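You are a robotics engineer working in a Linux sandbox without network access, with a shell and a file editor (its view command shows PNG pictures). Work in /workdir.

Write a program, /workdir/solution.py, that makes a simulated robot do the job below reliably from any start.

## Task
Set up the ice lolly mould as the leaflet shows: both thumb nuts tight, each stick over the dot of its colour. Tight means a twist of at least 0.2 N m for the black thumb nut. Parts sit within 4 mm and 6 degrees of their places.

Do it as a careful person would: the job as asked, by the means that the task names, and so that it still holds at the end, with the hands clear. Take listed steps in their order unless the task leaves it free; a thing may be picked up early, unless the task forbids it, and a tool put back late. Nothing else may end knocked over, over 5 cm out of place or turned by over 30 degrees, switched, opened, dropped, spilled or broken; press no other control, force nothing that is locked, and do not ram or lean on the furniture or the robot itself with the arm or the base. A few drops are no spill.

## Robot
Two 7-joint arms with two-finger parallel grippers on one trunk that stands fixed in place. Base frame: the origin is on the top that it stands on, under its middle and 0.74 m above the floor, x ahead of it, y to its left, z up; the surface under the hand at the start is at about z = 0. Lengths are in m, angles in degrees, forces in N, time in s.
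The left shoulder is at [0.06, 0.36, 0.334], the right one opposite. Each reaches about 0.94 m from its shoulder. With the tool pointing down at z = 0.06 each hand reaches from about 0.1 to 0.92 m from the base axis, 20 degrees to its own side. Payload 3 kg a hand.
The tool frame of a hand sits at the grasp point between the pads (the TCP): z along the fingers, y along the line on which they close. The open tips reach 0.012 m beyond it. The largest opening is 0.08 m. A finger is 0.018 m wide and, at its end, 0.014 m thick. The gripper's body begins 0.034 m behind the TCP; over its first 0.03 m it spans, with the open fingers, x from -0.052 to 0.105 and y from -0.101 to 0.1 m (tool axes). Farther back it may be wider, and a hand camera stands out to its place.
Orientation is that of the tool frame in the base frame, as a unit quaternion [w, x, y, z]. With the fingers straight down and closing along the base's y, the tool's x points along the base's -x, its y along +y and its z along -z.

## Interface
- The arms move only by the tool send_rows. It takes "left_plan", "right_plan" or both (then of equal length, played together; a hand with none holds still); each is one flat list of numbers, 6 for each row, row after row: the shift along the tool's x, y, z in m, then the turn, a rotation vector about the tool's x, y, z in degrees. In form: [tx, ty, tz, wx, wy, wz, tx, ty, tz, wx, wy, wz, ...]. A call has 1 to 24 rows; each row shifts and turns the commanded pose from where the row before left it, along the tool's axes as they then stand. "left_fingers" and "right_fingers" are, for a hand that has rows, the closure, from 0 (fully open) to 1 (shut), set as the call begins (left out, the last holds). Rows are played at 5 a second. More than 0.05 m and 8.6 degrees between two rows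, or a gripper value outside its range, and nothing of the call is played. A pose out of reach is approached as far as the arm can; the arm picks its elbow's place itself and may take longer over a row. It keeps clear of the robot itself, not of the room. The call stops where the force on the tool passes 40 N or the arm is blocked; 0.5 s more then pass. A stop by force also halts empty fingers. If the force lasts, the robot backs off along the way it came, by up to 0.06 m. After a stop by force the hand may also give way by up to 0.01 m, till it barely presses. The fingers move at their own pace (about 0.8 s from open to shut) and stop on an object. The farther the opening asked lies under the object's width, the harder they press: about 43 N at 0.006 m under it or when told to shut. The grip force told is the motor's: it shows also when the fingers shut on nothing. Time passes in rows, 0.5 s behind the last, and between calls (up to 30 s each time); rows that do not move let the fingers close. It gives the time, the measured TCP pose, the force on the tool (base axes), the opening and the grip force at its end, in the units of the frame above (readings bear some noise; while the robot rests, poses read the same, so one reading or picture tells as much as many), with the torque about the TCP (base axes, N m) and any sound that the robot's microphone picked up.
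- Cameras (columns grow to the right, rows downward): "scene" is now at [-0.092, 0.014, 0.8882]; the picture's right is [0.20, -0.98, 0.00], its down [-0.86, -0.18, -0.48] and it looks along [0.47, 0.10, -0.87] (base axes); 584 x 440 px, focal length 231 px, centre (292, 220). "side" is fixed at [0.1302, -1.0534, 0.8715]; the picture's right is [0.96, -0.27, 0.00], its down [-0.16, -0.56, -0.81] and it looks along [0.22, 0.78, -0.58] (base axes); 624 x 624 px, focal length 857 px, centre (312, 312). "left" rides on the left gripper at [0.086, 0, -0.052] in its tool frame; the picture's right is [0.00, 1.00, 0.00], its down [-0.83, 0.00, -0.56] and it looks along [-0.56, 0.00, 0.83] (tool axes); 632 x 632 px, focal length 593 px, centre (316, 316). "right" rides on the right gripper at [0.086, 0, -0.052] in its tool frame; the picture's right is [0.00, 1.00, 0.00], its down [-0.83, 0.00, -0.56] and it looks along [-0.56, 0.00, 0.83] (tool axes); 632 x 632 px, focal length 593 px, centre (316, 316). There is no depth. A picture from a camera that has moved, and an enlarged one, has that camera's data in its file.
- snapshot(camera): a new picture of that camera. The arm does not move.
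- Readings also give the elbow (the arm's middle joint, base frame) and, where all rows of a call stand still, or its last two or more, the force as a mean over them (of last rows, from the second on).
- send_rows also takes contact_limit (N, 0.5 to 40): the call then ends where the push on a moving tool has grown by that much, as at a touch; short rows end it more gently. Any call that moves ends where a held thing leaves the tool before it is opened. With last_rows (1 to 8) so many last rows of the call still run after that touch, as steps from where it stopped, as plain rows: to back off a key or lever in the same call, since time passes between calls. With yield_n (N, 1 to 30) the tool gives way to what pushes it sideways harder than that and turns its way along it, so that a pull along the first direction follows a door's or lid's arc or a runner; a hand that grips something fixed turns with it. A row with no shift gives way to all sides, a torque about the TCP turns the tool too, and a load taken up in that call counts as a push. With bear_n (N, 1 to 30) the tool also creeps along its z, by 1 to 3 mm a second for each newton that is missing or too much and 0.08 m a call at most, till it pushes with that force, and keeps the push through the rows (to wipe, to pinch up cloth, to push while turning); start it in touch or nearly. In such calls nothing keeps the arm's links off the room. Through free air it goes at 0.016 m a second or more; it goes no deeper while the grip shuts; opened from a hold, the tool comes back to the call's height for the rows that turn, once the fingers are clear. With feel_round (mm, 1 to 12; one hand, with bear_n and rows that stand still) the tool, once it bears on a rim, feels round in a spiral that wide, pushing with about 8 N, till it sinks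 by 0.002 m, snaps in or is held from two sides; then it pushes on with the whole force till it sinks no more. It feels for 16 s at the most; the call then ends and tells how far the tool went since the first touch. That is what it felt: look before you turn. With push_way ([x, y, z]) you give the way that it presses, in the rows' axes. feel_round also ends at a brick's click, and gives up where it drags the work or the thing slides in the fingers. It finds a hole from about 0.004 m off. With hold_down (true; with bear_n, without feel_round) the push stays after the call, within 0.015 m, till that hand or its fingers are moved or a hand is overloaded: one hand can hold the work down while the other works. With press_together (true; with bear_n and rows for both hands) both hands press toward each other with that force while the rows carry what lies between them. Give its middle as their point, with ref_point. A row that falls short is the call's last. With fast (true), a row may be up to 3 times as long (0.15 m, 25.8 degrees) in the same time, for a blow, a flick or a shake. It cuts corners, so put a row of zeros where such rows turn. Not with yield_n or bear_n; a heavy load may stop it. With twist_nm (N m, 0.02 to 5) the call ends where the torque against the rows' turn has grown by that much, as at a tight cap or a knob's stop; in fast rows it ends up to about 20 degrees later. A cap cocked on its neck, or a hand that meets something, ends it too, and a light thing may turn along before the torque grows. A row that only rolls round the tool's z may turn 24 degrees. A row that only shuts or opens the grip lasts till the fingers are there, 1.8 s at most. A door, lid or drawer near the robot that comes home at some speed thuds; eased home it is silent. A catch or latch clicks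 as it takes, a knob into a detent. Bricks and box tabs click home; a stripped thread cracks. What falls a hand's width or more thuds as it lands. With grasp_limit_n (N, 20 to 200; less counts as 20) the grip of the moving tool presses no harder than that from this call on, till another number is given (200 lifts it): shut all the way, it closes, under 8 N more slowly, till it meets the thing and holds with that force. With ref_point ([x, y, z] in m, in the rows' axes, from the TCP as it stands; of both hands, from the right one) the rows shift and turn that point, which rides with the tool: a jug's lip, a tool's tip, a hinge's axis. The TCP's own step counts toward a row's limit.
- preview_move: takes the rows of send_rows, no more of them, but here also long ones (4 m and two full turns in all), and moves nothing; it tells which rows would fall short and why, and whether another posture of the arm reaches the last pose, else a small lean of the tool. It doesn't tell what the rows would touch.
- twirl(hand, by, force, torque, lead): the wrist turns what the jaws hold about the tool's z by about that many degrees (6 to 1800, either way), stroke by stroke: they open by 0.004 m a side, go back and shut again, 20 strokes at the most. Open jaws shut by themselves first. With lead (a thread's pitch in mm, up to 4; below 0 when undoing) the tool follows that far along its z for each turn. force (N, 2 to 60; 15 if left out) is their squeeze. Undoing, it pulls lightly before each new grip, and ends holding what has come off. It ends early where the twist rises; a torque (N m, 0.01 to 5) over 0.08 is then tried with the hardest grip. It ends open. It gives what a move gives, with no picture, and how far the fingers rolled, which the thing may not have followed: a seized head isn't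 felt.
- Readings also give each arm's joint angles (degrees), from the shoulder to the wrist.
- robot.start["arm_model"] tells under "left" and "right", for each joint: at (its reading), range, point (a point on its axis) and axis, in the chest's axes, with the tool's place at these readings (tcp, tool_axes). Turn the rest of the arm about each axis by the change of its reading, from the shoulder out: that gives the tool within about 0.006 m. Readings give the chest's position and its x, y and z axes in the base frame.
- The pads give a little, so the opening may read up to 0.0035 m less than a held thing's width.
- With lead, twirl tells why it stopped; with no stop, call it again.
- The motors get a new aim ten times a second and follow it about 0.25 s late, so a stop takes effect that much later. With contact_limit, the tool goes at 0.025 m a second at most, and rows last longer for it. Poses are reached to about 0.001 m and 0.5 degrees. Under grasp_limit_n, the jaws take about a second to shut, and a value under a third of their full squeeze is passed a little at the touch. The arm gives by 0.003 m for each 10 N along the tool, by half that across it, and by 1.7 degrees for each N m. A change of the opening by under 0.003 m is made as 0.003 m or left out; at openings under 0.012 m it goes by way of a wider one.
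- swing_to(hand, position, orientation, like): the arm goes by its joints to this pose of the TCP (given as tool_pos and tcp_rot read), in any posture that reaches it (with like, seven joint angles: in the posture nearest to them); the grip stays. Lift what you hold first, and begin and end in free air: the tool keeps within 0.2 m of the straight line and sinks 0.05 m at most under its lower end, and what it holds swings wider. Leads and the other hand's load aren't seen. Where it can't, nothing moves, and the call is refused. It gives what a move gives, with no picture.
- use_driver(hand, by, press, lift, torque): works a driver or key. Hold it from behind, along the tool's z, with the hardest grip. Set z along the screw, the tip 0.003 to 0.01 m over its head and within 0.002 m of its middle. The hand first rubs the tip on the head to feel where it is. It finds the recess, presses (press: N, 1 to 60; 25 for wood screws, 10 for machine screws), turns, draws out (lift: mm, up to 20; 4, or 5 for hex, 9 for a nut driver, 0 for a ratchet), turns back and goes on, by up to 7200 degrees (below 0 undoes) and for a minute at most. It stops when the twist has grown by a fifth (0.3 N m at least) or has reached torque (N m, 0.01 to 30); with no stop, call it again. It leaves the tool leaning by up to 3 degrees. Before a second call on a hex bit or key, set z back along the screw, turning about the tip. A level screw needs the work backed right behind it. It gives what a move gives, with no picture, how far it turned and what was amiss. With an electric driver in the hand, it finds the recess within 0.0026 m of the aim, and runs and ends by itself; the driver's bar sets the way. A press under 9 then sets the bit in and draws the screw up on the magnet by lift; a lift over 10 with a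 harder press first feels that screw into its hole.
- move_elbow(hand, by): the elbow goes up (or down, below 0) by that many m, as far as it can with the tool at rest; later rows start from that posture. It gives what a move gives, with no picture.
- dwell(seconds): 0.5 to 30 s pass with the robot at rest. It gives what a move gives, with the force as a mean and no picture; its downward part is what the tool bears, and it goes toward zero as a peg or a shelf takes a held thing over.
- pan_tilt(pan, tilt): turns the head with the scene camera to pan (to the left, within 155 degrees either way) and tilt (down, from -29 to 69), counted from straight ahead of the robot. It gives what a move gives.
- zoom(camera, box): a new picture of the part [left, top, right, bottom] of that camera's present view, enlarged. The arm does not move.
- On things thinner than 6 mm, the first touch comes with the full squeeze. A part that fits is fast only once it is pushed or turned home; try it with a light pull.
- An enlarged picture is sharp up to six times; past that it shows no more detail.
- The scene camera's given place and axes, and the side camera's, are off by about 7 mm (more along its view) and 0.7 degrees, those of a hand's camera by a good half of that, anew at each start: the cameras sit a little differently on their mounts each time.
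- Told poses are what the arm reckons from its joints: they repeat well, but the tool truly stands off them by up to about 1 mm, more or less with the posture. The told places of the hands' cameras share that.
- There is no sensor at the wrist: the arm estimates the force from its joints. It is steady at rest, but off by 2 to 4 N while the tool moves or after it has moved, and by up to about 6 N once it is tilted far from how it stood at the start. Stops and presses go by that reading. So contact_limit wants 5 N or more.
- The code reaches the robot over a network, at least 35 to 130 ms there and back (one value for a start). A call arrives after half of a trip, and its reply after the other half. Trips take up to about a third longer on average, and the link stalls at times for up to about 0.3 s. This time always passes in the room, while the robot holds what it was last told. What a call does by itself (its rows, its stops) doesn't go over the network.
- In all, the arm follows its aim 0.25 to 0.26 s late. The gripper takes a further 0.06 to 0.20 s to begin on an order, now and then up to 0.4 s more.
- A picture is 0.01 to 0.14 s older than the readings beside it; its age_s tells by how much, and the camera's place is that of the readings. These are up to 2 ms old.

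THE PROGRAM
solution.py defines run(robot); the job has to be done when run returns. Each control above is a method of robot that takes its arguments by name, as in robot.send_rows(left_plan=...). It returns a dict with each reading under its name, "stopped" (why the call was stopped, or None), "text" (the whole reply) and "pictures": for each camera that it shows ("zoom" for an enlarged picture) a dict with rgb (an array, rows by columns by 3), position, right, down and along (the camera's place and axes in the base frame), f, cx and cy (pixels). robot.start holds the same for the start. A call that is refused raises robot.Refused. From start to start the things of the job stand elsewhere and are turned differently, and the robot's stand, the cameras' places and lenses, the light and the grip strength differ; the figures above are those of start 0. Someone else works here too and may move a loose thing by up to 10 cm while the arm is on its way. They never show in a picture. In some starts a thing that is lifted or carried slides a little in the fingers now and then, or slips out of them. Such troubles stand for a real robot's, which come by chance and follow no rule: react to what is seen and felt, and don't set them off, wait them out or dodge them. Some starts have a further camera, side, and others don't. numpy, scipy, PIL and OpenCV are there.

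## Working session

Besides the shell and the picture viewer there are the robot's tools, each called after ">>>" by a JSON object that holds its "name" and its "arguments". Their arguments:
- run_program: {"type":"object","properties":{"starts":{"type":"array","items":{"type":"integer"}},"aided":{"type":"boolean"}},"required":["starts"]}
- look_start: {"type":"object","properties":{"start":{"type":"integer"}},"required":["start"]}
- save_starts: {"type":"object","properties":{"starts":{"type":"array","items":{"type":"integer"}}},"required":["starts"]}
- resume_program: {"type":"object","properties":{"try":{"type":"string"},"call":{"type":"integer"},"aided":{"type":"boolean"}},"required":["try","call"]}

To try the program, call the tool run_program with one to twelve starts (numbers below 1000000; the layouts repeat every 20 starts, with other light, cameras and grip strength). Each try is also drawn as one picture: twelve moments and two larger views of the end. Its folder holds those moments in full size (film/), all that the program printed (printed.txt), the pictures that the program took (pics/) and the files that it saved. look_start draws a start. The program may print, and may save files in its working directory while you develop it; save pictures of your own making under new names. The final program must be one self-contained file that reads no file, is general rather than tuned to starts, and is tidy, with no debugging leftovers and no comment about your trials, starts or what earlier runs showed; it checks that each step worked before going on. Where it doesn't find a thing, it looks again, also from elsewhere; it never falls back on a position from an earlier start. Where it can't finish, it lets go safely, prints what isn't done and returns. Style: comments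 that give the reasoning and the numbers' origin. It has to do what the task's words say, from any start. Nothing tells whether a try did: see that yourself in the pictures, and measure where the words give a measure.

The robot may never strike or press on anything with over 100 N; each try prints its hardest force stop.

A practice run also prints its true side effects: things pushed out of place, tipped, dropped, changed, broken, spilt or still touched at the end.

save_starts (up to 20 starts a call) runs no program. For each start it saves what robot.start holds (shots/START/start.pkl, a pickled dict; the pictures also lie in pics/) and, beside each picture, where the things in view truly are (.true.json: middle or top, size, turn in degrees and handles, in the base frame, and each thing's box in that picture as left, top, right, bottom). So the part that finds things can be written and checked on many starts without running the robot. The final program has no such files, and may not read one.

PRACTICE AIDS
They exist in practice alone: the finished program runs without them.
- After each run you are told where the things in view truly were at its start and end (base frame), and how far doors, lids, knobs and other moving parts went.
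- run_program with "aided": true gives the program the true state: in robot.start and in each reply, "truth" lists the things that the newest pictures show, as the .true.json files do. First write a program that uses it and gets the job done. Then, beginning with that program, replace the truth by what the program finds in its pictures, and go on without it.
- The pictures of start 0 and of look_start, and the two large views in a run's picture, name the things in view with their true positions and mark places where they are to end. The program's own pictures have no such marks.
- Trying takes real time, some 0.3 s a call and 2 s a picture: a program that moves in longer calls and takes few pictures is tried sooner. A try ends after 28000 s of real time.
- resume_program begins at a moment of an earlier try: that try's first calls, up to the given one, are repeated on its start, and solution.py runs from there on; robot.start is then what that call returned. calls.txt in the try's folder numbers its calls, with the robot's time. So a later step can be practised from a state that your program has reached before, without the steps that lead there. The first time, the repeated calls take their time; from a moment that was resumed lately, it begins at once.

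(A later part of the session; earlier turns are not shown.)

```bash
cd /workdir && cat src/p6_handle.py
```

```text
# ---------------------------------------------------------------- handling parts

CARRY_Z = 0.15      # a carried part's foot clears the tallest thing, a seated stick
SPREAD = 0.016      # the fingers' opening beyond a part's width as they come down on it
RELEASE = 0.009     # and as they let go, which fits between two seated sticks
HOVER = 0.003       # a part's foot over the mouth of its seat while it is lined up


class Grip:
    """A way to hold a part.  The hand may lean, but only about the line of its pads.

    at: a pose in the part's frame, with y along that line.  The fingers' corners come
    down to its origin, and go past it sideways by no more than past.
    """

    def __init__(self, at, lean, width, cost=0.0, past=1.0):
        c, s = np.cos(np.radians(lean)), np.sin(np.radians(lean))
        aside = np.sign(s) * max(0, 0.012 * abs(s) + 0.009 * abs(c) - past)
        self.tool = at @ pose(aside, 0, 0.012 * c + 0.009 * abs(s)) @ DOWN @ pose(pitch=lean)
        self.at, self.lean, self.width = at, lean, width
        self.cost = cost + abs(lean) / 15


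# Close to its own foot an arm reaches the table only with the hand leaning.  A part
# that lies is taken at 40 to 50 degrees, since the hand can then lean back as far to
# stand it up.  The grips beyond 60 degrees serve to lay it down somewhere better.
LEANS = (0, 10, -10, 20, -20, 25, -25, 30, -30, 40, -40, 45, -45, 50, -50, 60, -60)
ACROSS = (70, -70, 90, -90, 110, -110, 130, -130)
GRIPS = {
    # By the band over the flange.  Only the narrow ends are free between seated cups.
    CUP: [Grip(pose(0, 0, -0.011, yaw), lean, 0.045, 0, 0.011)
          for yaw in (0, 180) for lean in LEANS + ACROSS[:4]]
    + [Grip(pose(0, 0, -0.011, yaw), lean, 0.023, 0.5) for yaw in (90, 270) for lean in LEANS + ACROSS[:4]]
    + [Grip(pose(0, 0, -0.06, yaw), lean, width, 0, 0.007) for lean in ACROSS
       for yaw, width in ((0, 0.0415), (180, 0.0415), (90, 0.0205), (270, 0.0205))],
    # The tips end just short of the underside, which comes to lie on the cups' rims.
    # At the bar's middle the palm would meet the sticks in the tray.
    BAR: [Grip(pose(x, 0, -0.0068, yaw), lean, 0.03, abs(x) / 0.06 + 5 * (abs(x) > 0.06))
          for x in (0, 0.03, -0.03, 0.06, -0.06, 0.1, -0.1) for yaw in (0, 180)
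          for lean in (0, 15, -15, 30, -30, 45, -45)],
    # Between an arm's foot and the sticks, only a narrow sector may be free.
    NUT: [Grip(pose(0, 0, -0.013 if abs(lean) < 45 else -0.011, yaw), lean, 0.026, yaw % 15 / 3, 0.012)
          for yaw in range(0, 360, 5) for lean in LEANS[:-2] if abs(lean) > 20 or yaw % 15 == 0]
    + [Grip(pose(0, 0, -0.005, yaw, 90) @ pose(0, 0, -0.008, side), lean, 0.026, 4)        # on its rim
       for yaw in range(0, 360, 10) for side in (0, 180) for lean in (0, -20)]
    + [Grip(pose(0, 0, -0.002, yaw, 180), lean, 0.026, 2 * (not lean), 0.012)              # on its back
       for yaw in range(0, 360, 15) for lean in (0, -20, -25, 45, 50)],
    # By the handle's faces; lying flat it offers only the edges of handle and blade.
    **dict.fromkeys(STICKS.values(), [
        Grip(pose(0, 0, -0.02, yaw), lean, 0.006, 0, 0.005 if abs(lean) > 35 else 1)
        for yaw in (90, 270) for lean in LEANS + ACROSS] + [
        Grip(pose(0, 0, z, yaw), lean, width, 1, 0.0027) for yaw in (0, 180)
        for z, width, leans in ((-0.026, 0.013, LEANS[9:] + ACROSS[:6]),
                                (-0.068, 0.0095, ACROSS), (-0.092, 0.0095, ACROSS)) for lean in leans])}
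GRIPS = {shape: sorted(grips, key=lambda grip: grip.cost) for shape, grips in GRIPS.items()}


class Way:
    """How an arm gets down to a part's pose with a grip, and up again the same way."""

    def __init__(self, cost, arm, grip, where=None, low=None, top=None, joints=None):
        self.cost, self.arm, self.grip, self.where = cost, arm, grip, where
        self.low = low                          # the tool where the plumb stretch begins
        self.top, self.joints = top, joints     # the tool and the posture at the upper end
        self.short = 0.0                        # how far over its seat the part is let go


class Seat:
    """A part's place in a base: it goes in by deep, and may be off by play as it enters."""

    def __init__(self, base, index, local, deep, play):
        self.base, self.index, self.local, self.deep, self.play = base, index, local, deep, play

    @property
    def pose(self):
        return self.base.pose @ self.local

    def goals(self, shape):
        """All parts fit either way round, and a nut any way."""
        return [self.pose @ pose(yaw=yaw) for yaw in range(0, 360, 30 if shape is NUT else 180)]


def stance(shape, grip, rest):
    """A rest, spun about the part's own axis so that this grip can set it down; or None.
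    Without a rest: the part as it hangs from an upright hand, to fall as it will."""
    if rest is None:
        where = rigid((DOWN @ inv(grip.tool))[:3, :3], 0) @ pose(*-shape.middle)
        return raised(where, -min(apply(where, shape.corners)[:, 2].min(), (where @ grip.tool)[2, 3] - 0.014))
    round_by = np.degrees(np.arctan2(*grip.at[:2, 1])) if shape is NUT else 0
    # So near the table a hand can lean by only 75 degrees in all.  But a nut that is let go
    # within 20 degrees of a rest rocks into it: from its back to its rim, and so to its foot.
    for rock, spin in itertools.product((0, 15, -15, 20, -20) if shape is NUT else (0,), (0, 180)):
        where = pose(pitch=rock) @ rest @ pose(yaw=spin + round_by)
        where = raised(where, -apply(where, shape.corners)[:, 2].min())
        tool = where @ grip.tool
        lowest = box_room(hand_boxes(OPEN), tool, np.zeros((0, 3)))[1][:, 2].min()
        if abs(tool[2, 1]) < 0.05 and tool[2, 2] < -0.3 and lowest > 0.0004:
            return where
    return None


def swivel(view, grasp):
    """How far a held stick has turned between the pads, by where its colour ends."""
    shape, angles = view.held, np.arange(-20, 20, 0.2)
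    uv = view.project(apply(view.tool, apply(inv(grasp), BLADE) @ turn(1, -angles)))
    end = uv[:, BLADE[:, 2] == -shape.depth].mean(1, keepdims=True)
    onward = unit(end - uv.mean(1, keepdims=True))
    # Seen edge on, the blade's outline goes on past the middle of its end.
    end = end + onward * ((uv - end) * onward).sum(2).max(1)[:, None, None]
    ahead, aside = grid(np.r_[-6:0, 1:7], range(-18, 19, 2)).T[..., None]
    r, g, b = rgb = pick(view.rgb, end + ahead * onward + aside * onward[..., ::-1] * (1, -1)).T
    tint = (KEYS[shape.key](r, g, b) / (rgb.max(0) + 30) / PURITY[shape.key]).clip(0, 1.5).reshape(2, 6, 19, -1)
    # The blade is a narrow strip, whereas table and bar also tint what lies beside it.
    before, beyond = (tint[:, :, 6:13].max(2) - tint[:, :, [0, -1]].min(2)).mean(1)
    return angles[np.argmax((before - beyond).clip(0.3) - np.abs(angles) / 100)]    # 0, if it is hidden


def cheapest(ways):
    return sorted(filter(None, ways), key=lambda way: way.cost)


class Handler(Scout):
    """Takes parts up and sets them down."""

    def way(self, arm, grip, thing, where, spread, clutter, deep=0.03):
        """The way to a pose whose lowest stretch, deep, is plumb; None if there is none."""
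        tool = where @ grip.tool
        if tool[2, 2] > -0.3 or self.hand_room(tool, grip.width + spread, clutter) < 0.0004:
            return None
        low, gap = above(tool, deep), grip.width + spread
        plumb = [low, above(tool, 0.015), tool]
        if self.reach(arm, plumb, gap, clutter)[1] is None:
            return None
        rise = max(CARRY_Z - apply(where, thing.shape.corners)[:, 2].min() - deep, 0.03)
        # Backing off along the fingers keeps the part in the camera's view.  Near its own
        # foot, the arm may only be able to rise if it also goes outward or leans the hand.
        outward = pose(*0.07 * unit(tool[:2, 3] - arm.shoulder[:2]), rise) @ low
        tops = (low @ pose(z=rise / tool[2, 2]), raised(low, rise), outward,
                outward @ pose(pitch=20), outward @ pose(pitch=-20))
        for extra, top in enumerate(tops):
            between = [blend(top, low, t) for t in (0, 0.33, 0.67)]
            if min(load_room(thing.shape, T @ inv(grip.tool), clutter) for T in between) > 0.004:
                cost, joints = self.reach(arm, between + plumb, gap, clutter)
                if joints is not None:
                    return Way(cost + grip.cost + extra, arm, grip, where, low, top, joints)
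        return None

    def way_in(self, arm, grip, thing, seat, clutter):
        """The cheapest way to a seat, or None.  A stick that is held askew is let go
        part way in, before the hand meets its neighbours; the slot guides it down."""
        # The camera must have the seat in view, and the tip of a stick held by its edges.
        if tilt(grip.at) or not -50 <= grip.lean <= (45 if 0.009 < grip.width < 0.014 else 60):
            return None
        for short in (0, 0.02, 0.035, 0.045) if thing.shape in STICKS.values() else (0,):
            for way in cheapest(self.way(arm, grip, thing, raised(goal, short), RELEASE, clutter,
                                         seat.deep - short + 0.01) for goal in seat.goals(thing.shape)):
                way.short, way.cost = short, way.cost + 100 * short
                return way
        return None

    def pickups(self, thing):
        """A function that gives the way of an arm and a grip to a part."""
        clutter = self.clutter(but=[thing])

        @functools.cache
        def pickup(arm, grip):
            if thing not in self.held():
                return self.way(arm, grip, thing, thing.pose, SPREAD, clutter)
            return Way(0, arm, grip) if arm.held and arm.grip is grip else None

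        return pickup

    def see(self, thing, views):
        """Correct a loose part's pose from close pictures; the newest must show it there."""
        shape = thing.shape
        in_tray = shape in STICKS.values() and tilt(thing.pose) < 10
        slack = (0.004, 0.004, 0.001, 2, 3, 4) if in_tray else ON_ITS_FOOT
        floor = self.floor(thing.pose[:3, 3]) - 0.002 if tilt(thing.pose) < 10 else -1
        where, score = fit(shape, thing.pose, views[-1:], slack, 25, floor=floor)
        log('see', shape.name, fmt(thing.pose), fmt(where), round(score, 2), looks_right(shape, where, views[-1]))  #DEV
        if score < (0.5 if looks_right(shape, where, views[-1]) else 0.8):
            self.lose(thing)
            raise Trouble(f"the {shape.name} is not where it was")
        # Two heights of view give its height too, unless it was moved between them.
        if len(views) > 1 and apart(where, thing.pose)[0] < 0.003:
            where = fit(shape, thing.pose, views, slack, 15, floor=floor)[0]
            log('   both', fmt(where))  #DEV
        thing.pose = self.settled(shape, where) if tilt(where) > 45 else where

    def pick_up(self, thing, way):
        arm, grip, name = way.arm, way.grip, thing.shape.name
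        if arm.held:
            return
        arm.fingers(grip.width + SPREAD)
        self.travel(arm, way.joints)
        views = [arm.look()]
        if views[0].shows(views[0].project(apply(thing.pose, grip.tool[:3, 3]))):
            self.see(thing, views)
        # A last look from just above it, since it may be moved at any time.
        arm.line(above(thing.pose @ grip.tool, 0.035), 0.12)
        self.see(thing, views + [arm.look()])
        if apart(thing.pose, way.where)[0] > 0.012:
            raise Trouble(f"the {name} has been moved")
        goal = thing.pose @ grip.tool
        # Beside a part that lies flat, the fingers may well touch the table.
        if not arm.line(goal, 0.02, touch=8) and apart(arm.tool, goal)[0] > 0.0025:
            arm.barred.append(goal)
            raise Trouble(f"the fingers met something on the way to the {name}")
        arm.fingers(0)
        if not -0.0035 < arm.gap - grip.width < 0.002:      # the pads give by up to 3.5 mm
            arm.fingers(min(arm.gap, grip.width) + SPREAD + abs(arm.gap - grip.width))
            arm.barred.append(goal)
            raise Trouble(f"the fingers did not close squarely on the {name}")
        # The pads have drawn it to their middle and squared it.
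        held = inv(arm.tool) @ goal
        arm.grasp = grip.tool @ inv(pose(held[0, 3], 0, held[2, 3], pitch=rotvec(held)[1]))
        arm.held, arm.grip = thing, grip
        arm.line(above(arm.aim, 0.03), 0.05)
        arm.line(way.top)

    def see_held(self, view):
        """Measure how the part sits in the fingers, which fix all but a slide between them."""
        arm, shape = view.arm, view.held
        guess = arm.grasp @ pose(pitch=-swivel(view, arm.grasp) if shape in STICKS.values() else 0)

        def measured(slide, reach, key=None):
            where, score = settle(shape, [view], lambda six: view.tool @ nudge(six) @ inv(guess),
                                  (slide, 0.0007, slide, 1, 3, 1), reach, key=key)
            return inv(where) @ view.tool, score

        grasp, score = measured(0.002, 25)
        if shape in STICKS.values() and (still := measured(0.0007, 4, "any"))[1] > score - 0.04:
            grasp, score = still        # nothing shows that it has slid
        where = view.tool @ inv(grasp)
        log('held', shape.name, (1000 * (inv(view.tool) @ where @ arm.grasp)[:3, 3]).round(1), rotvec(inv(view.tool) @ where @ arm.grasp).round(1), round(score, 2))  #DEV
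        # A cup or a nut shows too little of itself to better the grip as it was taken.
        if score > 0.5 and (shape not in (CUP, NUT) or not near(grasp, arm.grasp, 0.003, 4)):
            arm.held.pose, arm.grasp = where, grasp
            view.load = arm.held.solids()

    def see_base(self, base, views):
        """The pose of the frame or its bar, as the arm that took the views finds it."""
        if not any(view.shows(view.project(apply(base.pose, base.shape.skin))).mean() > 0.15 for view in views):
            return base.pose
        # The bar hides much of the frame, but has only 1 mm of play on it.
        by_bar = base is self.frame and [self.see_base(bar, views) for bar in self.seated(BAR)]
        blockers = self.blockers(but=[self.frame, base, *self.all(CUP, LEAFLET)])
        shape = FILLED if base is self.frame and len(self.seated(CUP)) == len(PLACES) else base.shape
        if shape is FRAME:
            blockers += [solid for cup in self.seated(CUP) for solid in cup.solids()[:2]]
        where, score = fit(shape, base.pose, views, (0.003, 0.003, 0.0007, 0.15, 0.15, 1),
                           5 if by_bar else 25, blockers)
        log('base', base.shape.name, fmt(base.pose), fmt(where), round(score, 2))  #DEV
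        if by_bar and (score < 0.4 or not near(where, base.pose, 0.002, 1)):
            return base.pose
        if score < 0.45:
            raise Trouble(f"the {base.shape.name} is not where it was")
        self.move_frame(level(where, 0))        # the frame stands loose, and creeps
        return where

    def line_up(self, arm, seat, local):
        """Bring the held part to stand just over its seat, by eye; returns the seat's pose."""
        thing = arm.held
        if thing.shape is BAR:      # from straight above, the bar hides the frame
            for aside in (arm.aim @ pose(y=0.06), arm.aim @ pose(y=-0.06)):
                if self.hand_room(aside, arm.gap, self.clutter()) > 0.015 and arm.can_go(aside):
                    arm.line(aside)
                    break
        corners = thing.shape.corners
        foot = corners[corners[:, 2] < 0.001 - thing.shape.depth]
        views = []
        for attempt in range(7):
            views = views[:1] + [arm.look()]
            # Close over the bar, a stick's tip takes on the bar's blue and seems shorter.
            if not attempt or thing.shape not in STICKS.values():
                self.see_held(views[-1])
            goal = self.see_base(seat.base, views) @ local
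            wanted = raised(goal, seat.deep + HOVER)
            miss = apply(wanted, foot) - apply(thing.pose, foot)
            log('miss', (np.abs(miss).max(0) * 1000).round(2))  #DEV
            # The arm settles within about 0.5 mm by chance, so ask for less with each try.
            if (norm(miss[:, :2], axis=1).max() < seat.play * (0.5 + 0.1 * attempt)
                    and np.abs(miss[:, 2]).max() < HOVER / 2):
                break
            # After a short step, friction holds the joints about as far off their aim as before.
            lag = inv(views[-1].tool) @ arm.aim if np.abs(miss).max() < 0.005 else np.eye(4)
            arm.line(wanted @ arm.grasp @ blend(np.eye(4), lag, 0.7), 0.08)
        return goal

    def height(self, arm, goal):
        """How far the held part still is over a pose."""
        return (arm.tool - goal @ arm.grasp)[2, 3]

    def lower(self, arm, goal, height, speed):
        """Go plumb down to this height over the goal, or to a touch before that."""
        return arm.line(raised(arm.aim, height - self.height(arm, goal)), speed, touch=6)

    def feel_in(self, arm, width):
        """Bear down and feel round for the hole, within so many millimetres."""
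        arm.call("send_rows", bear_n=8, feel_round=width, push_way=(-arm.tool[2, :3]).tolist(),
                 **{f"{arm.side}_plan": [0.0] * 12})
        arm.aim = arm.tool

    def insert(self, seat, way):
        """Line the held part up and lower it into its seat; returns the seat's pose."""
        arm, shape = way.arm, way.arm.held.shape
        local = inv(seat.base.pose) @ raised(way.where, -way.short)
        # If it met the rim though it looked right, the eye errs, and most likely along the
        # pads, where it has to judge depth.  So try to all sides, but farther that way.
        for dither in ((0, 0), (1.3, 0.7), (-1.3, -0.7), (2.6, -0.7), (-2.6, 0.7)):
            goal = self.line_up(arm, seat, local @ pose(*seat.play * way.grip.at[:3, :2] @ dither))
            # Slowly at the mouth: a stop comes 0.25 s late, which is 2 mm or 7 N at this pace.
            self.lower(arm, goal, max(0, seat.deep - 0.008), 0.008)
            log('entry', dither, round(1000 * (seat.deep - self.height(arm, goal)), 1))  #DEV
            # On a rim, the arm's give alone lets the hand sink by 2 or 3 mm.
            on_rim = self.height(arm, goal) > seat.deep - 0.003
            if shape is NUT and on_rim:
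                self.feel_in(arm, 3)
                log('felt', round(1000 * (seat.deep - self.height(arm, goal)), 1))  #DEV
            elif shape is not NUT and not on_rim:
                # The last millimetre it sinks by itself, and centres as it does.
                self.lower(arm, goal, way.short + 0.001, 0.025)
                if shape is BAR and self.height(arm, goal) > 0.003:     # it has caught on the studs
                    self.feel_in(arm, 2)
            if seat.deep - self.height(arm, goal) > min(0.007, seat.deep - 0.001):
                log('lowered', fmt(inv(goal) @ arm.tool @ inv(arm.grasp)))  #DEV
                return goal
            arm.line(raised(arm.aim, 0.015), 0.05)
            arm.line(way.top)
        arm.barred.append(way.low)
        raise Trouble(f"the {shape.name} does not go in")

    def let_go(self, way):
        """Open the fingers a little and go back up."""
        arm = way.arm
        arm.held.pose, arm.held = way.where, None
        arm.fingers(arm.grip.width + RELEASE)
        arm.line(raised(arm.aim, 0.03), 0.05)
        arm.line(way.top)

    def spare_places(self, shape, rest, clutter):
        """Shifts and turns that bring a rest to bare table with room all round, the handiest first."""
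        spots = grid(np.arange(0.15, 0.62, 0.03), np.arange(self.ends[0] + 0.12, self.ends[1] - 0.12, 0.03))
        # An arm works best about 0.45 m from its shoulder.
        awkward = sum((norm(spots - arm.shoulder[:2], axis=1) - 0.45) ** 2 for arm in self.arms)
        taken = np.zeros((0, 2))
        for spot in spots[np.argsort(awkward)]:
            if norm(taken - spot, axis=1).min(initial=1) > 0.07:
                for yaw in range(0, 360, 30):
                    if load_room(shape, pose(*spot, 0, yaw) @ rest, clutter) > 0.015:
                        taken = np.vstack([taken, spot])
                        yield pose(*spot, 0, yaw)

    def set_down(self, way):
        """Stand the held part on the table."""
        arm, thing = way.arm, way.arm.held
        self.travel(arm, way.joints)
        self.see_held(arm.look())
        arm.line(raised(way.where, 0.015) @ arm.grasp)
        self.see_held(arm.look())
        arm.line(way.where @ arm.grasp, 0.01, touch=5)
        self.let_go(way)
        if tilt(way.where) > 10:        # it may have rolled
            self.lose(thing)
            self.robot.tag = 'inspect'  #DEV
            self.inspect(thing.shape, thing.centre)

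    def openings(self, thing, clutter):
        """Level shifts that take a part to where a hand has more room, the best first."""
        bottom = apply(thing.pose, thing.shape.corners)[:, 2].min()
        beside = np.asfortranarray(clutter[clutter[:, 2] > bottom + 0.006])
        tall = clutter[clutter[:, 2] > bottom + 0.035, :2]      # higher than the palm can be
        feet = np.array([(0, 0), *(arm.shoulder[:2] for arm in self.arms)])
        found = []
        for yaw in range(0, 360, 15):
            for length in np.arange(0.02, 0.15, 0.02):
                shift = turn(2, yaw) @ (length, 0, 0)
                x, y, _ = place = thing.centre + shift
                edge = min(x - BENCH[0][0], self.wall - x, y - self.ends[0], self.ends[1] - y)
                from_feet = norm(feet - place[:2], axis=1).min()
                if (edge < 0.04 + length / 2 or from_feet < 0.08 + length / 2
                        or not load_room(thing.shape, pose(*shift) @ thing.pose, beside)):
                    break
                # The palm reaches 0.1 m to each side, and an arm wants 0.3 m from its foot.
                merit = min(0.13, norm(tall - place[:2], axis=1).min()) + min(0.3, from_feet) / 2
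                found += [(merit - abs(length - 0.06) / 10, shift)] * int(length > 0.03)
        return [shift for _, shift in sorted(found, key=lambda entry: -entry[0])]

    def sweep(self, thing):
        """Slide a part out into the open with the shut fingers: from behind, or where there
        is no room for that, by their rubber tips on its top.  False if there is no way to."""
        clutter, everything = self.clutter(but=[thing]), self.clutter()
        points = apply(thing.pose, thing.shape.skin)
        foot = points[points[:, 2] < points[:, 2].min() + 0.02]
        middle = np.r_[foot.mean(0)[:2], max(points[:, 2].min(), self.floor(foot).min()) + 0.002]
        for on_top, shift in itertools.product((False, True), self.openings(thing, clutter)[:60:2]):
            axes = pose(*middle, np.degrees(np.arctan2(shift[1], shift[0])))
            ahead, aside, _ = apply(inv(axes), foot).T
            tips = pose(*thing.centre) if on_top else axes @ pose(ahead[np.abs(aside) < 0.022].min(initial=0) - 0.023)
            for lean, yaw in itertools.product((0, 25, -25, 45, -45), range(0, 360, 30)):
                start = tips @ Grip(pose(yaw=yaw), lean, 0).tool
                end = pose(*shift + 0.008 * unit(shift) * (not on_top)) @ start
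                down, up = ([raised(tool, z) for z in (0, 0.05, 0.09, 0.12)] for tool in (start, end))
                if not on_top and any(self.hand_room(tool, 0, everything) < 0.001 for tool in down):
                    continue
                for arm in self.arms:
                    joints = self.reach(arm, [*down[::-1], blend(start, end, 0.33), blend(start, end, 0.67), *up],
                                        0, clutter)[1]
                    if joints is not None:
                        log('PUSH', thing.shape.name, arm.side, on_top, lean, yaw, (1000 * shift).round(), fmt(start))  #DEV
                        arm.fingers(0.002)
                        self.travel(arm, joints)
                        self.lose(thing)
                        arm.barred.append(start)        # if it does no good, another push may
                        arm.line(down[1])
                        arm.line(start, 0.01, touch=5)
                        arm.line(pose(*(end - start)[:3, 3]) @ arm.aim, 0.025, touch=12)
                        thing.pose = pose(*(arm.aim - start)[:2, 3]) @ thing.pose
                        arm.line(raised(arm.aim, 0.12), 0.1)
                        self.robot.tag = 'inspect'  #DEV
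                        self.inspect(thing.shape, thing.centre)
                        return True
        return False
```

```bash
cd /workdir && cat src/p5_find.py
```

```text
# ---------------------------------------------------------------- finding things

# How far a fit may move a thing from its guess: x, y, z, then the turns about them.
ON_ITS_FOOT = (0.01, 0.01, 0.001, 0.1, 0.1, 8)
UNCALIBRATED = (0.015, 0.015, 0.01, 0.5, 0.5, 8)
ANYHOW = (0.01, 0.01, 0.01, 10, 10, 10)
YAWS = {CUP: range(0, 180, 10), CUP_SIDE: range(0, 360, 6), BAR: range(0, 180, 2), NUT: range(0, 360, 30)}
SURE = 0.7      # the share of its edges that must be seen to believe in a thing


def best_fit(shape, views, rest, slack, blockers=()):
    """The one pose of a big thing that any of the views shows best, or None."""
    found = []
    for view in views:
        for guess in scan(view, shape, rest, range(0, 180, 2), 1, blockers):
            where, score = fit(shape, guess, [view], slack, 5, blockers)
            shown = view.shows(view.project(apply(where, shape.skin))).mean()
            if score > SURE and shown > 0.6:
                found.append((score * shown, where))
    return max(found, key=lambda entry: entry[0])[1] if found else None


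def find_back_edge(views):
    """How far ahead the table ends, where its beige gives way to the wall's grey; or None."""
    xs, ys = np.arange(0.62, 0.85, 0.004), np.arange(-0.9, 0.9, 0.01)
    merit = np.zeros(len(xs))
    for view in views:
        points = grid(xs, ys, [0]).reshape(len(xs), -1, 3)
        before, beyond = (view.project(points + (step, 0, 0)) for step in (-0.012, 0.012))
        seen = view.shows(before) & view.shows(beyond) & ~view.covered(points, view.fingers, 8)
        step = (pick(view.key("blue"), beyond) - pick(view.key("blue"), before))[..., 0]
        merit += (np.tanh(step / STEP["blue"]) * seen).sum(1)
    return xs[np.convolve(merit, np.ones(5), "same").argmax()] if merit.max() > 15 else None     # 0.15 m of it


def find_leaflet(scene, views):
    """The leaflet: roughly as the one big patch of print, then by its white border."""
    def on_sheet(up, across):
        return np.stack([0.193 * up, across, 0.265 * up.clip(0)], 1)

    # Print has edges both ways, a table's edge only one.
    busy = np.minimum(*(cv2.blur(np.tanh(np.abs(slope) / 4), (5, 5))
                        for slope in np.gradient(scene.key("dark"))))
    up, across = grid(np.linspace(-0.15, 1.15, 14), np.linspace(-0.25, 0.25, 26)).T
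    weight = np.where((np.abs(up - 0.5) < 0.5) & (np.abs(across) < 0.205), 1, -1)
    places = grid(np.arange(0.35, 0.7, 0.01), np.arange(-0.6, 0.6, 0.01), [0])
    merit = pick(busy, scene.project(places[:, None] + on_sheet(up, across)))[..., 0] @ weight

    # Pairs of points 0.008 m to either side of the lower half of its border.
    border, ways = along(np.array([(0, 0.21), (0, -0.21), (0.33, -0.21), (0.33, 0.21)]), 0.015)
    pairs = [(border + step * ways[:, ::-1] * (-1, 1))[border[:, 0] < 0.16] for step in (0.008, -0.008)]
    pairs = np.array([on_sheet(side[:, 0] / 0.33, side[:, 1]) for side in pairs])
    shifts = np.arange(-0.07, 0.071, 0.007)
    poses = [pose(*places[merit.argmax()] + (x, y, 0), yaw)
             for x, y, yaw in grid(shifts, shifts, range(-12, 13, 3))]
    points = np.array([apply(where, pairs) for where in poses])
    merit = np.zeros(len(poses))
    for view in views:
        uv = view.project(points)
        seen = (view.shows(uv) & ~view.covered(points, view.fingers, 3)).all(1)
        paper, table = (pick(view.key("blue"), uv[:, k])[..., 0] for k in (0, 1))
        merit += (np.tanh((paper - table) / STEP["blue"]) * seen).sum(1)
    return poses[merit.argmax()]


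def brightness(view, where, points):
    """Grey values at points of a thing, in rising order (one NaN if none is seen)."""
    grey = np.sort(view.colours(apply(where, points)).mean(1))
    return grey if len(grey) else np.array([np.nan])


def looks_right(shape, where, view):
    """Whether the colours at a fitted pose are those of the part, not just the edges."""
    if view.aspect(shape, where) is CUP_SIDE:       # a mirror has no colour of its own
        return True
    if shape is CUP:        # the inside mirrors itself and is black, but for some streaks
        inside = brightness(view, where, grid(np.linspace(-0.008, 0.008, 5),
                                              np.linspace(-0.018, 0.018, 9), [0]))
        around = brightness(view, where, along(ring(0.02, 0.031, 0.015, 0), 0.005)[0])
        return len(inside) > 25 and np.percentile(inside, 30) < 0.4 * np.percentile(around, 70)
    if shape is NUT:
        disc = ring(0.009, 0.009, 0.009, -0.005)
        face = brightness(view, where, disc)
        around = brightness(view, pose(*apply(where, shape.middle)), ring(0.026, 0.026, 0.026, 0))
        return (len(face) > 12 and np.percentile(face, 75) < 0.65 * np.percentile(around, 80)
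                and view.share(apply(where, disc), "blue") < 0.5)       # as the holder's pockets are
    if shape is BAR:        # a much purer blue than the cup holder's
        rgb = view.colours(apply(where, grid(np.linspace(-0.13, 0.13, 27), (-0.01, 0.01), [-0.004])))
        return len(rgb) > 8 and np.median((rgb[:, 2] - rgb[:, 0]) / (rgb[:, 2] + 1)) > 0.4
    return view.share(apply(where, grid([0], [0], np.linspace(-0.085, -0.005, 16))), shape.key) > 0.35


class Scout(Bench):
    """Finds the things on the bench."""

    def __init__(self, robot):
        super().__init__(robot)
        self.frame = self.dots = self.ends = None
        self.lost = []          # parts that are not where they were last seen
        self.searched = []      # shapes and places for which a close look found nothing
        self.lookouts = itertools.cycle([(0.35, 0), (0.32, 0.04), (0.28, -0.05)])

    def blockers(self, but=()):
        """The solids that may hide something or be taken for it."""
        but = [*but, *self.held()]
        return [solid for thing in self.things if thing not in but
                and thing.shape not in (TRAY, HOLDER) for solid in thing.solids()]

    def overhead(self):
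        """Pictures straight down on the whole bench, each time from other places."""
        # From 0.62 m a picture spans 0.66 m, so every spot is in two of them.
        x, shift = next(self.lookouts)
        views = [self.look_from(arm, [(0, facing((x, y * arm.out + shift, 0), 0, LEAN, 0.62))])
                 for arm in self.arms for y in (0.62, 0.37, 0.12)]
        return [view for view in views if view]

    def view_of(self, arm, point, yaw, distance, pitches=(0, 15, -15)):
        """A picture of a point from about this side, or None if the arm can't get there."""
        return self.look_from(arm, [(abs(off) / 50 + abs(pitch - pitches[0]) / 15,
                                     facing(point, yaw + off, pitch, distance))
                                    for off in (0, -25, 25) for pitch in pitches])

    def calibrate(self, arm, overhead, skew):
        """Find how this hand's camera sits, from pictures of the frame all around.

        An error of the mount turns with the hand while the frame stays put, which
        tells the two apart.  Returns the pictures.
        """
        frame = self.frame
        middle = apply(frame.pose, (0, 0, DECK_Z))
        sides = sorted((heading(frame.pose) + skew + k * 90 + 45 * arm.out + 180) % 360 - 180 - 45 * arm.out
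                       for k in range(4))
        views = [self.view_of(arm, middle, yaw, 0.29) for yaw in sides]    # all of it in view
        views = [view for view in views if view]
        rough = [(np.c_[np.eye(2), -view.tool[:2, :2]], guess[:2, 3]) for view in views
                 for guess in scan(view, FRAME, pose(), [heading(frame.pose)], 1, around=(*middle[:2], 0.05))]
        score = 0
        if len(rough) > 1:
            x = np.linalg.lstsq(*map(np.concatenate, zip(*rough)), rcond=None)[0]
            frame.pose[:2, 3], arm.mount = x[:2], pose(*x[2:]) @ arm.mount
            for _ in range(2):
                start = arm.mount

                def place(x):
                    arm.mount = start @ nudge(x[3:])
                    return frame.pose @ pose(x[0], x[1], 0, x[2])

                # The mounts are off by some 4 mm and 0.4 degrees, more along the view.
                frame.pose, score = settle(FRAME, views + overhead, place,
                                           (0.01, 0.01, 2, 0.004, 0.004, 0.008, 0.5, 0.5, 0.5), 20)
        log('calibrated', arm.side, (1000 * (inv(MOUNT) @ arm.mount)[:3, 3]).round(1), round(score, 2))  #DEV
        if score < 0.8:
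            arm.mount = MOUNT
            raise Trouble(f"the {arm.side} camera could not be calibrated on the frame")
        return views

    def read_dots(self, views):
        """The dots' colours in the order of PLACES; they are on one long side only."""
        votes = {side: np.zeros((len(PLACES), len(COLOURS))) for side in (-1, 1)}
        for view, side in itertools.product(views, votes):
            if side * apply(inv(self.frame.pose), view.camera[:3, 3])[1] < DOT_Y + 0.025:
                continue
            for i, x in enumerate(PLACES):
                dot, paper = (view.colours(apply(self.frame.pose, grid(x + np.array(steps), [side * DOT_Y], [DOT_Z])))
                              for steps in ((-0.003, 0, 0.003), (-0.017, -0.013, 0.013, 0.017)))
                if len(dot) and len(paper):     # the white around a dot takes the colour cast out
                    rgb = np.median(dot, 0) / (np.median(paper, 0) + 1)
                    votes[side][i] += [np.clip(KEYS[colour](*rgb) - 0.08, 0, 0.5) for colour in COLOURS]
        # Through the open side other things show, but no colour at all six places.
        votes = max(votes.values(), key=lambda v: v.max(1).min())
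        self.dots = [COLOURS[k] for k in votes.argmax(1)]
        log('dots', self.dots, np.sort(votes)[:, -2:].T.round(2).tolist())  #DEV
        if not votes.max(1).all() or any(self.dots.count(c) != COUNTS[STICKS[c]] for c in COLOURS):
            raise Trouble("the dots on the frame could not be read")

    def table_ends(self, views):
        """How far the table goes to the right and left, by its colour."""
        ends = []
        for arm in self.arms[::-1]:
            own = [view for view in views if view.arm is arm]
            xs = np.arange(0.08, 0.68, 0.01)
            rgb = np.vstack([view.colours(grid(xs, np.arange(-0.4, 0.4, 0.01), [0])) for view in own])
            warmth = (rgb[:, 0] - rgb[:, 2]) / (rgb.sum(1) + 1)
            table = np.median(rgb[warmth > np.median(warmth)], 0)   # all else is grey or blue
            for y in np.arange(0.4, BENCH[1][1], 0.01) * arm.out:   # the arms' feet are on it
                rgb = np.vstack([view.colours(grid(xs, [y], [0])) for view in own])
                alike = (norm(unit(rgb) - unit(table), axis=1) < 0.04) & (rgb.sum(1) > 0.5 * table.sum())
                if alike.sum() <= 0.1 * len(rgb):
                    break
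            ends.append(y)
        return ends

    def loose(self, *shapes):
        return [thing for thing in self.all(*shapes or COUNTS) if thing.seat is None and thing not in self.held()]

    def seated(self, *shapes):
        return [thing for thing in self.all(*shapes or COUNTS) if thing.seat is not None]

    def lose(self, thing):
        """Strike a part off what is known; it will be searched for."""
        self.things.remove(thing)
        self.lost.append(thing)
        self.searched = []

    def spot(self, shape, views):
        """The poses of the parts of one shape that stand upright in the views, surest first."""
        blockers = self.blockers(but=self.loose())
        found = []
        for view in views:
            for guess, slack in self.guesses(shape, view, blockers):
                where, score = fit(shape, guess, [view], slack, 8, floor=self.floor(guess[:3, 3]) - 0.002)
                if (score > SURE and looks_right(shape, where, view)
                        and self.ends[0] < where[1, 3] < self.ends[1]):
                    found.append((score, where))
        poses = []
        for _, where in sorted(found, key=lambda entry: -entry[0]):
            if all(apart(where, known)[0] > 0.022 for known in poses):
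                poses.append(where)
        return poses

    def guesses(self, shape, view, blockers):
        """Rough poses of an upright part in a picture, each with the slack of its fit."""
        if shape in STICKS.values():
            for tray in self.all(TRAY):     # a stick leans in its slot by some degrees
                for x, y in TRAY_SLOTS:
                    yield tray.pose @ pose(x, y, 0.086), (0.005, 0.005, 0.0005, 3, 3, 3)
            return
        # On a board, a cup stands 16 mm deep in a pocket and the bar lies on 10 mm rests.
        extra = {CUP: -0.016, BAR: 0.01, NUT: 0}[shape]
        usual = BOARD_Z + extra + shape.depth
        for guess in scan(view, shape, pose(z=usual), YAWS[shape], 1 if shape is BAR else 7, blockers):
            if not self.floor(guess[:3, 3]):
                eye = view.camera[:3, 3]
                guess[:3, 3] = eye + (guess[:3, 3] - eye) * (shape.depth - eye[2]) / (usual - eye[2])
            yield guess, ON_ITS_FOOT

    def clues(self, shape, views):
        """Points at which a missing part may be, the likeliest first."""
        # A match from above goes first, a doubtful one after the place where the part was lost.
        clues = [(0.75, thing.centre) for thing in self.lost[::-1] if thing.shape is shape]
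        clues += [(0.55, apply(self.frame.pose, (x, y, 0))) for x, y in grid((0, -0.1, 0.1), (-0.04, 0.04))]
        for view in views:
            if shape in STICKS.values():        # any patch of its colour
                known = [thing.centre + 1.3 * (solid - thing.centre) for thing in self.all(shape)
                         for solid in thing.solids()] + self.all(LEAFLET)[0].solids()
                patches = view.mask(known) * (view.key(shape.key) > PURITY[shape.key] / 2 * (view.rgb.max(2) + 20))
                _, _, stats, middles = cv2.connectedComponentsWithStats(patches.astype(np.uint8))
                clues += [(np.tanh(area / 150), view.ground(uv, 0.02))      # lying, it fills 700 pixels
                          for area, uv in zip(stats[1:, cv2.CC_STAT_AREA], middles[1:]) if area > 25]
                continue
            for rest in RESTS[shape]:
                aspect = CUP_SIDE if shape is CUP and tilt(rest) > 25 else shape
                for guess in scan(view, aspect, raised(rest, BOARD_Z / 2), YAWS[aspect], 3, self.blockers()):
                    where, score = fit(shape, guess, [view], ON_ITS_FOOT, 8)
                    if looks_right(shape, where, view):     # the other views must have it at that height, too
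                        where, agreed = fit(shape, where, views, (0.005, 0.005, 0.003, 5, 5, 5), 5)
                        clues.append(((score + agreed) / 2 - 0.15 * (tilt(rest) > 170), apply(where, shape.middle)))
        return [point for _, point in sorted(clues, key=lambda clue: -clue[0])
                if self.ends[0] < point[1] < self.ends[1] and BENCH[0][0] < point[0] < self.wall + 0.05
                and norm(point[:2]) > 0.06 and all(norm((point - arm.shoulder)[:2]) > 0.08 for arm in self.arms)]

    def close_views(self, point, distance):
        """Pictures of a point from three sides, or as many as the arms can take."""
        views = {}
        arms = ([arm for arm in self.arms if arm.held]      # a part is not taken off the table
                or sorted(self.arms, key=lambda arm: abs(norm(point - arm.shoulder) - 0.56)))
        ahead = np.degrees(np.arctan2(*(point - arms[0].shoulder)[1::-1]))
        for arm, side in itertools.product(arms, (0, 100, -100, 180, 50, -50)):
            if len(views) < 3 and side not in views:
                view = self.view_of(arm, point, ahead + side, distance, (10, -5, 22))
                if view:
                    views[side] = view
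        return list(views.values())

    def settled(self, shape, where):
        """The pose made exact, if the part lies flat.  How a thin part is rolled is hard to see."""
        centre = apply(where, shape.middle)
        for rest, spin in itertools.product(RESTS[shape], (0, 180)):
            rest = rest @ pose(yaw=spin)
            flat = pose(*centre[:2], self.floor(centre), heading(where @ inv(rest))) @ rest
            if norm(apply(flat, shape.corners) - apply(where, shape.corners), axis=1).max() < 0.004:
                return flat
        return where

    def inspect(self, shape, point):
        """Look closely round a point for a part in any attitude, and note it if it is there."""
        # What was higher than a seat has fallen since.
        point = np.r_[point[:2], max(point[2], 0.02) if point[2] < 0.125 else 0.03]
        views = self.close_views(point, 0.42 if shape is BAR else 0.3)
        taken = [thing.centre for thing in self.all(shape)]
        best, most = None, 0.5
        for z in sorted((0.02, 0.055, 0.09, 0.125), key=lambda z: abs(z - point[2])) if len(views) > 1 else ():
            for guess in hunt(shape, views, np.r_[point[:2], z], taken) if most < 0.75 else ():
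                where, score = fit(shape, fit(shape, guess, views, ANYHOW, 8)[0], views, ANYHOW, 4)
                # It must rest on something.  That alone tells an upturned nut from an upright one.
                lowest = apply(where, shape.corners)[:, 2].min()
                score -= min(0.1, 20 * np.abs(lowest - np.array([0, BOARD_Z, DECK_Z, RIM_Z, BAR_Z])).min())
                if (score > most and any(looks_right(shape, where, view) for view in views)
                        and all(norm(apply(where, shape.middle) - centre) > 0.012 for centre in taken)):
                    best, most = where, score
        log('INSPECT', shape.name, (1000 * point).round(), len(views), best is not None and fmt(best), round(most, 2))  #DEV
        if best is None:
            self.searched.append((shape, point))
        else:
            self.things.append(Thing(shape, self.settled(shape, best)))

    def still_there(self, thing, views):
        """Whether a part shows at its place in one of the views that have it, if any has."""
        views = [view for view in views if len(view.colours(apply(thing.pose, thing.shape.box))) == 2]
        fits = [fit(thing.shape, thing.pose, [view], ON_ITS_FOOT, 4) for view in views]
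        return not views or any(score > 0.5 and near(where, thing.pose, 0.005, 10)
                                and looks_right(thing.shape, where, view)
                                for view, (where, score) in zip(views, fits))

    def take_stock(self, views):
        """Check the loose parts against pictures from above, and search for those that are missing."""
        for thing in self.loose():
            if not self.still_there(thing, views):
                self.lose(thing)
        for shape, count in COUNTS.items():
            looks = 3 + count - len(self.all(shape))
            for point in self.clues(shape, views) if looks > 3 else ():
                if looks and len(self.all(shape)) < count and not any(
                        kind is shape and norm((point - place)[:2]) < 0.04 for kind, place in self.searched):
                    self.robot.tag = 'inspect'  #DEV
                    self.inspect(shape, point)
                    looks -= 1
        self.lost = [thing for thing in self.lost if len(self.all(thing.shape)) < COUNTS[thing.shape]]
        log('STOCK', *[t.shape.name + fmt(t.pose) for t in self.things if t.seat is None])  #DEV

    def find_boards(self, views):
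        """Locate the cup holder and the tray, which have the same outline."""
        blockers = self.blockers(but=self.loose())
        where = best_fit(HOLDER, views, pose(z=BOARD_Z), ON_ITS_FOOT, blockers)
        if where is not None:
            self.things.append(Thing(HOLDER, where))
            blockers.append(apply(where, prism(0.14, 0.155, 0, -BOARD_Z, 0)))
        where = best_fit(TRAY, views, pose(z=BOARD_Z), ON_ITS_FOOT, blockers)
        if where is not None:
            # Its slots are all toward one end: the end where the colours are.
            collars = np.array([(x, y, 0.046) for x, y in TRAY_SLOTS])
            self.things.append(Thing(TRAY, max(where, where @ pose(yaw=180), key=lambda T: sum(
                view.share(apply(T, collars), colour) for view in views for colour in COLOURS))))

    def move_frame(self, where):
        """Note a new pose of the frame; what is seated in it goes along."""
        shift = where @ inv(self.frame.pose)
        for thing in self.things:
            if thing is self.frame or thing.seat is not None:
                thing.pose = shift @ thing.pose

    def review(self):
        """Look the bench over again, since something is not as it was."""
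        views = self.close_views(self.frame.centre, 0.42) if self.held() else self.overhead()
        old, found = self.frame.pose, []
        seated = self.blockers(but=[thing for thing in self.things if thing.seat is None])
        for guess in [old] + [g for view in views for g in scan(view, FRAME, pose(), range(0, 180, 2), 1)]:
            guess = min(guess, guess @ pose(yaw=180), key=lambda T: apart(T, old)[1])
            found.append(fit(FRAME, guess, views, ON_ITS_FOOT, 8,
                             [apply(guess @ inv(old), solid) for solid in seated]))
        where, score = max(found, key=lambda entry: entry[1])
        log('review frame', fmt(old), fmt(where), score)  #DEV
        if score > 0.5:
            self.move_frame(level(where, 0))
        if not self.held():
            boards = self.all(TRAY, HOLDER)
            self.find_boards(views)
            self.things = [thing for thing in self.things if thing not in boards or len(self.all(thing.shape)) < 2]
            self.take_stock(views)

    def survey(self, attempt):
        """Look the bench over, calibrate both hand cameras and read the dots."""
        if not attempt:
            pictures = self.robot.start["pictures"]
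            edge = find_back_edge([View(pictures["scene"])] + [View(pictures[arm.side], arm) for arm in self.arms])
            # Trunking on the wall stands out 0.03 m over the table, at the height of the hands.
            self.wall = edge - 0.05 if edge else self.wall
        for arm in self.arms:
            self.draw_back(arm)
        for arm in self.arms:
            self.travel(arm, self.rest)
        scene = View(self.robot.snapshot(camera="scene")["pictures"]["scene"])
        views = self.overhead()
        self.things = [Thing(LEAFLET, find_leaflet(scene, views))]
        where = best_fit(FRAME, views, pose(), UNCALIBRATED, self.blockers())
        if where is None:
            raise Trouble("the mould's frame was not found")
        self.frame = Thing(FRAME, level(where, 0))
        self.things.append(self.frame)
        self.read_dots([view for arm in self.arms[::-1]
                        for view in self.calibrate(arm, [v for v in views if v.arm is arm], 15 * attempt)])
        self.ends = self.table_ends(views)
        self.find_boards(views)
        self.things += [Thing(shape, where) for shape, count in COUNTS.items()
                        for where in self.spot(shape, views)[:count]]
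        self.take_stock(views)
```

```bash
cd /workdir && cat > pn <<'E'
#!/usr/bin/env python3
"""pn RUN from to [step] | pn RUN = n n n: pictures of pics/, upright, in v/a.png"""
import sys,os,glob,cv2,numpy as np
S=int(os.environ.get('S',260)); C=int(os.environ.get('C',6))
fs=sorted(glob.glob(f'runs/{sys.argv[1]}/pics/*.png'),key=lambda f:int(os.path.basename(f).split('_')[0]))
num=lambda f:int(os.path.basename(f).split('_')[0])
if sys.argv[2]=='=': fs=[f for f in fs if num(f) in map(int,sys.argv[3:])]
else: fs=[f for f in fs if int(sys.argv[2])<=num(f)<=int(sys.argv[3])][::int((sys.argv[4:]+[1])[0])]
M=np.zeros((S*((len(fs)+C-1)//C),S*min(C,len(fs)),3),'u1')
for k,f in enumerate(fs):
    im=cv2.imread(f); im=cv2.resize(im if 'scene' in f else im[::-1,::-1],(S,S),interpolation=cv2.INTER_AREA); cv2.putText(im,os.path.basename(f)[:-4],(2,14),0,.45,(0,0,255)); M[k//C*S:k//C*S+S,k%C*S:k%C*S+S]=im
cv2.imwrite('v/a.png',M); print(len(fs))
E
chmod +x pn; ./pn 028_start85 100 190
```

```text
17
```

View /workdir/v/a.png

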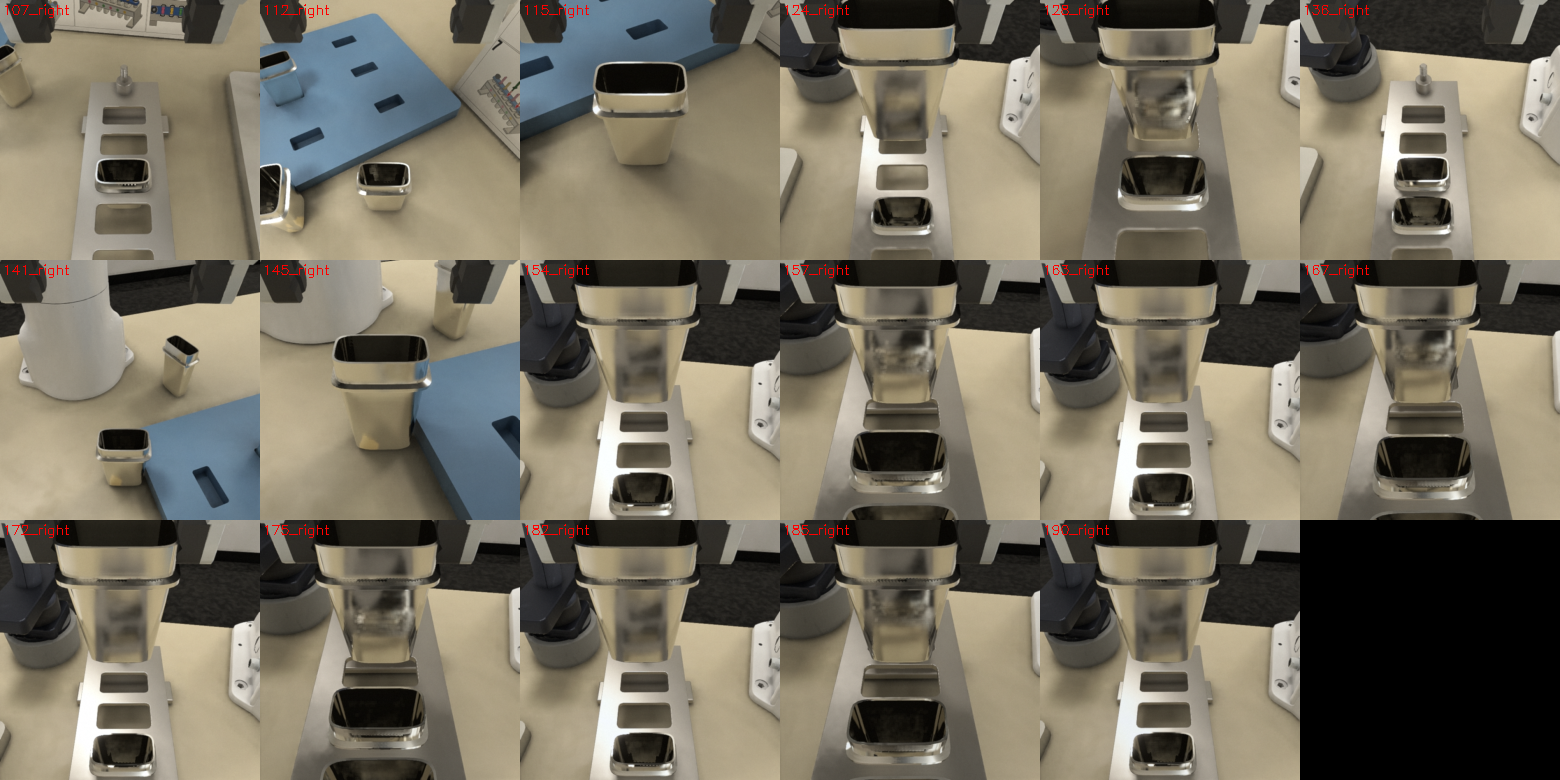

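```bash
cd /workdir; grep -v -e send_rows -e preview runs/028_start85/calls.txt | awk '{printf "%s:%s ",$1,substr($4,1,2)}' | cut -c1-1500
```

```text
3:sw 4:sw 5:sw 6:sn 7:sw 9:sn 10:sw 12:sn 13:sw 15:sn 16:sw 17:sw 18:sw 20:sn 21:sw 23:sn 24:sw 26:sn 27:sw 30:sn 32:sw 35:sn 37:sw 39:sn 40:sw 42:sn 43:sw 44:sw 45:sw 46:sw 47:sw 49:sn 50:sw 52:sn 53:sw 54:sw 56:sn 57:sw 59:sn 61:sw 62:sw 63:sw 64:sw 65:sw 67:sn 70:sn 75:sw 77:sn 80:sn 87:sn 89:sw 91:sn 94:sn 99:sw 102:sn 105:sn 112:sn 115:sw 117:sn 120:sn 125:sw 128:sn 131:sn 137:sn 140:sn 145:sn 148:sn 154:sn 157:sn 162:sn 165:sn 171:sw 173:sn 174:sw 176:sn 177:sw 180:sn 182:sw 184:sn 187:sn 193:sn 196:sn 199:sn 205:sn 208:sn 211:sn 217:sn 220:sn 225:sn 228:sn 231:sn 236:sw 238:sn 239:sw 241:sn 242:sw 245:sn 247:sw 249:sn 252:sn 258:sn 261:sn 266:sn 269:sn 275:sn 278:sn 283:sn 286:sn 289:sn 294:sw 296:sn 297:sw 299:sn 300:sw 303:sn 305:sw 307:sn 310:sn 316:sn 319:sn 322:sn 328:sn 331:sn 337:sn 340:sn 343:sn 348:sn 351:sn 359:sw 361:sn 362:sw 364:sn 365:sw 368:sn 370:sw 372:sn 375:sn 381:sn 384:sn 390:sn 393:sn 399:sn 402:sn 407:sn 410:sn 418:sw 420:sn 421:sw 423:sn 424:sw 427:sn 429:sw 431:sn 434:sn 437:sn 443:sn 446:sn 452:sn 455:sn 458:sn 464:sn 467:sn 470:sn 475:sn 478:sn 483:sw 485:sn 486:sw 488:sn 489:sw 492:sn 494:sw 496:sn 499:sn 505:sn 508:sn 514:sn 517:sn 523:sn 526:sn 529:sn 534:sn 537:sn 542:sw 544:sn 545:sw 547:sn 548:sw 551:sn 553:sw 556:sn 559:sn 565:sn 568:sn 573:sn 576:sn 582:sn 585:sn 590:sn 593:sn 599:sw 601:sn 604:sn 609:sw 610:sw 611:sw 612:sw 
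```

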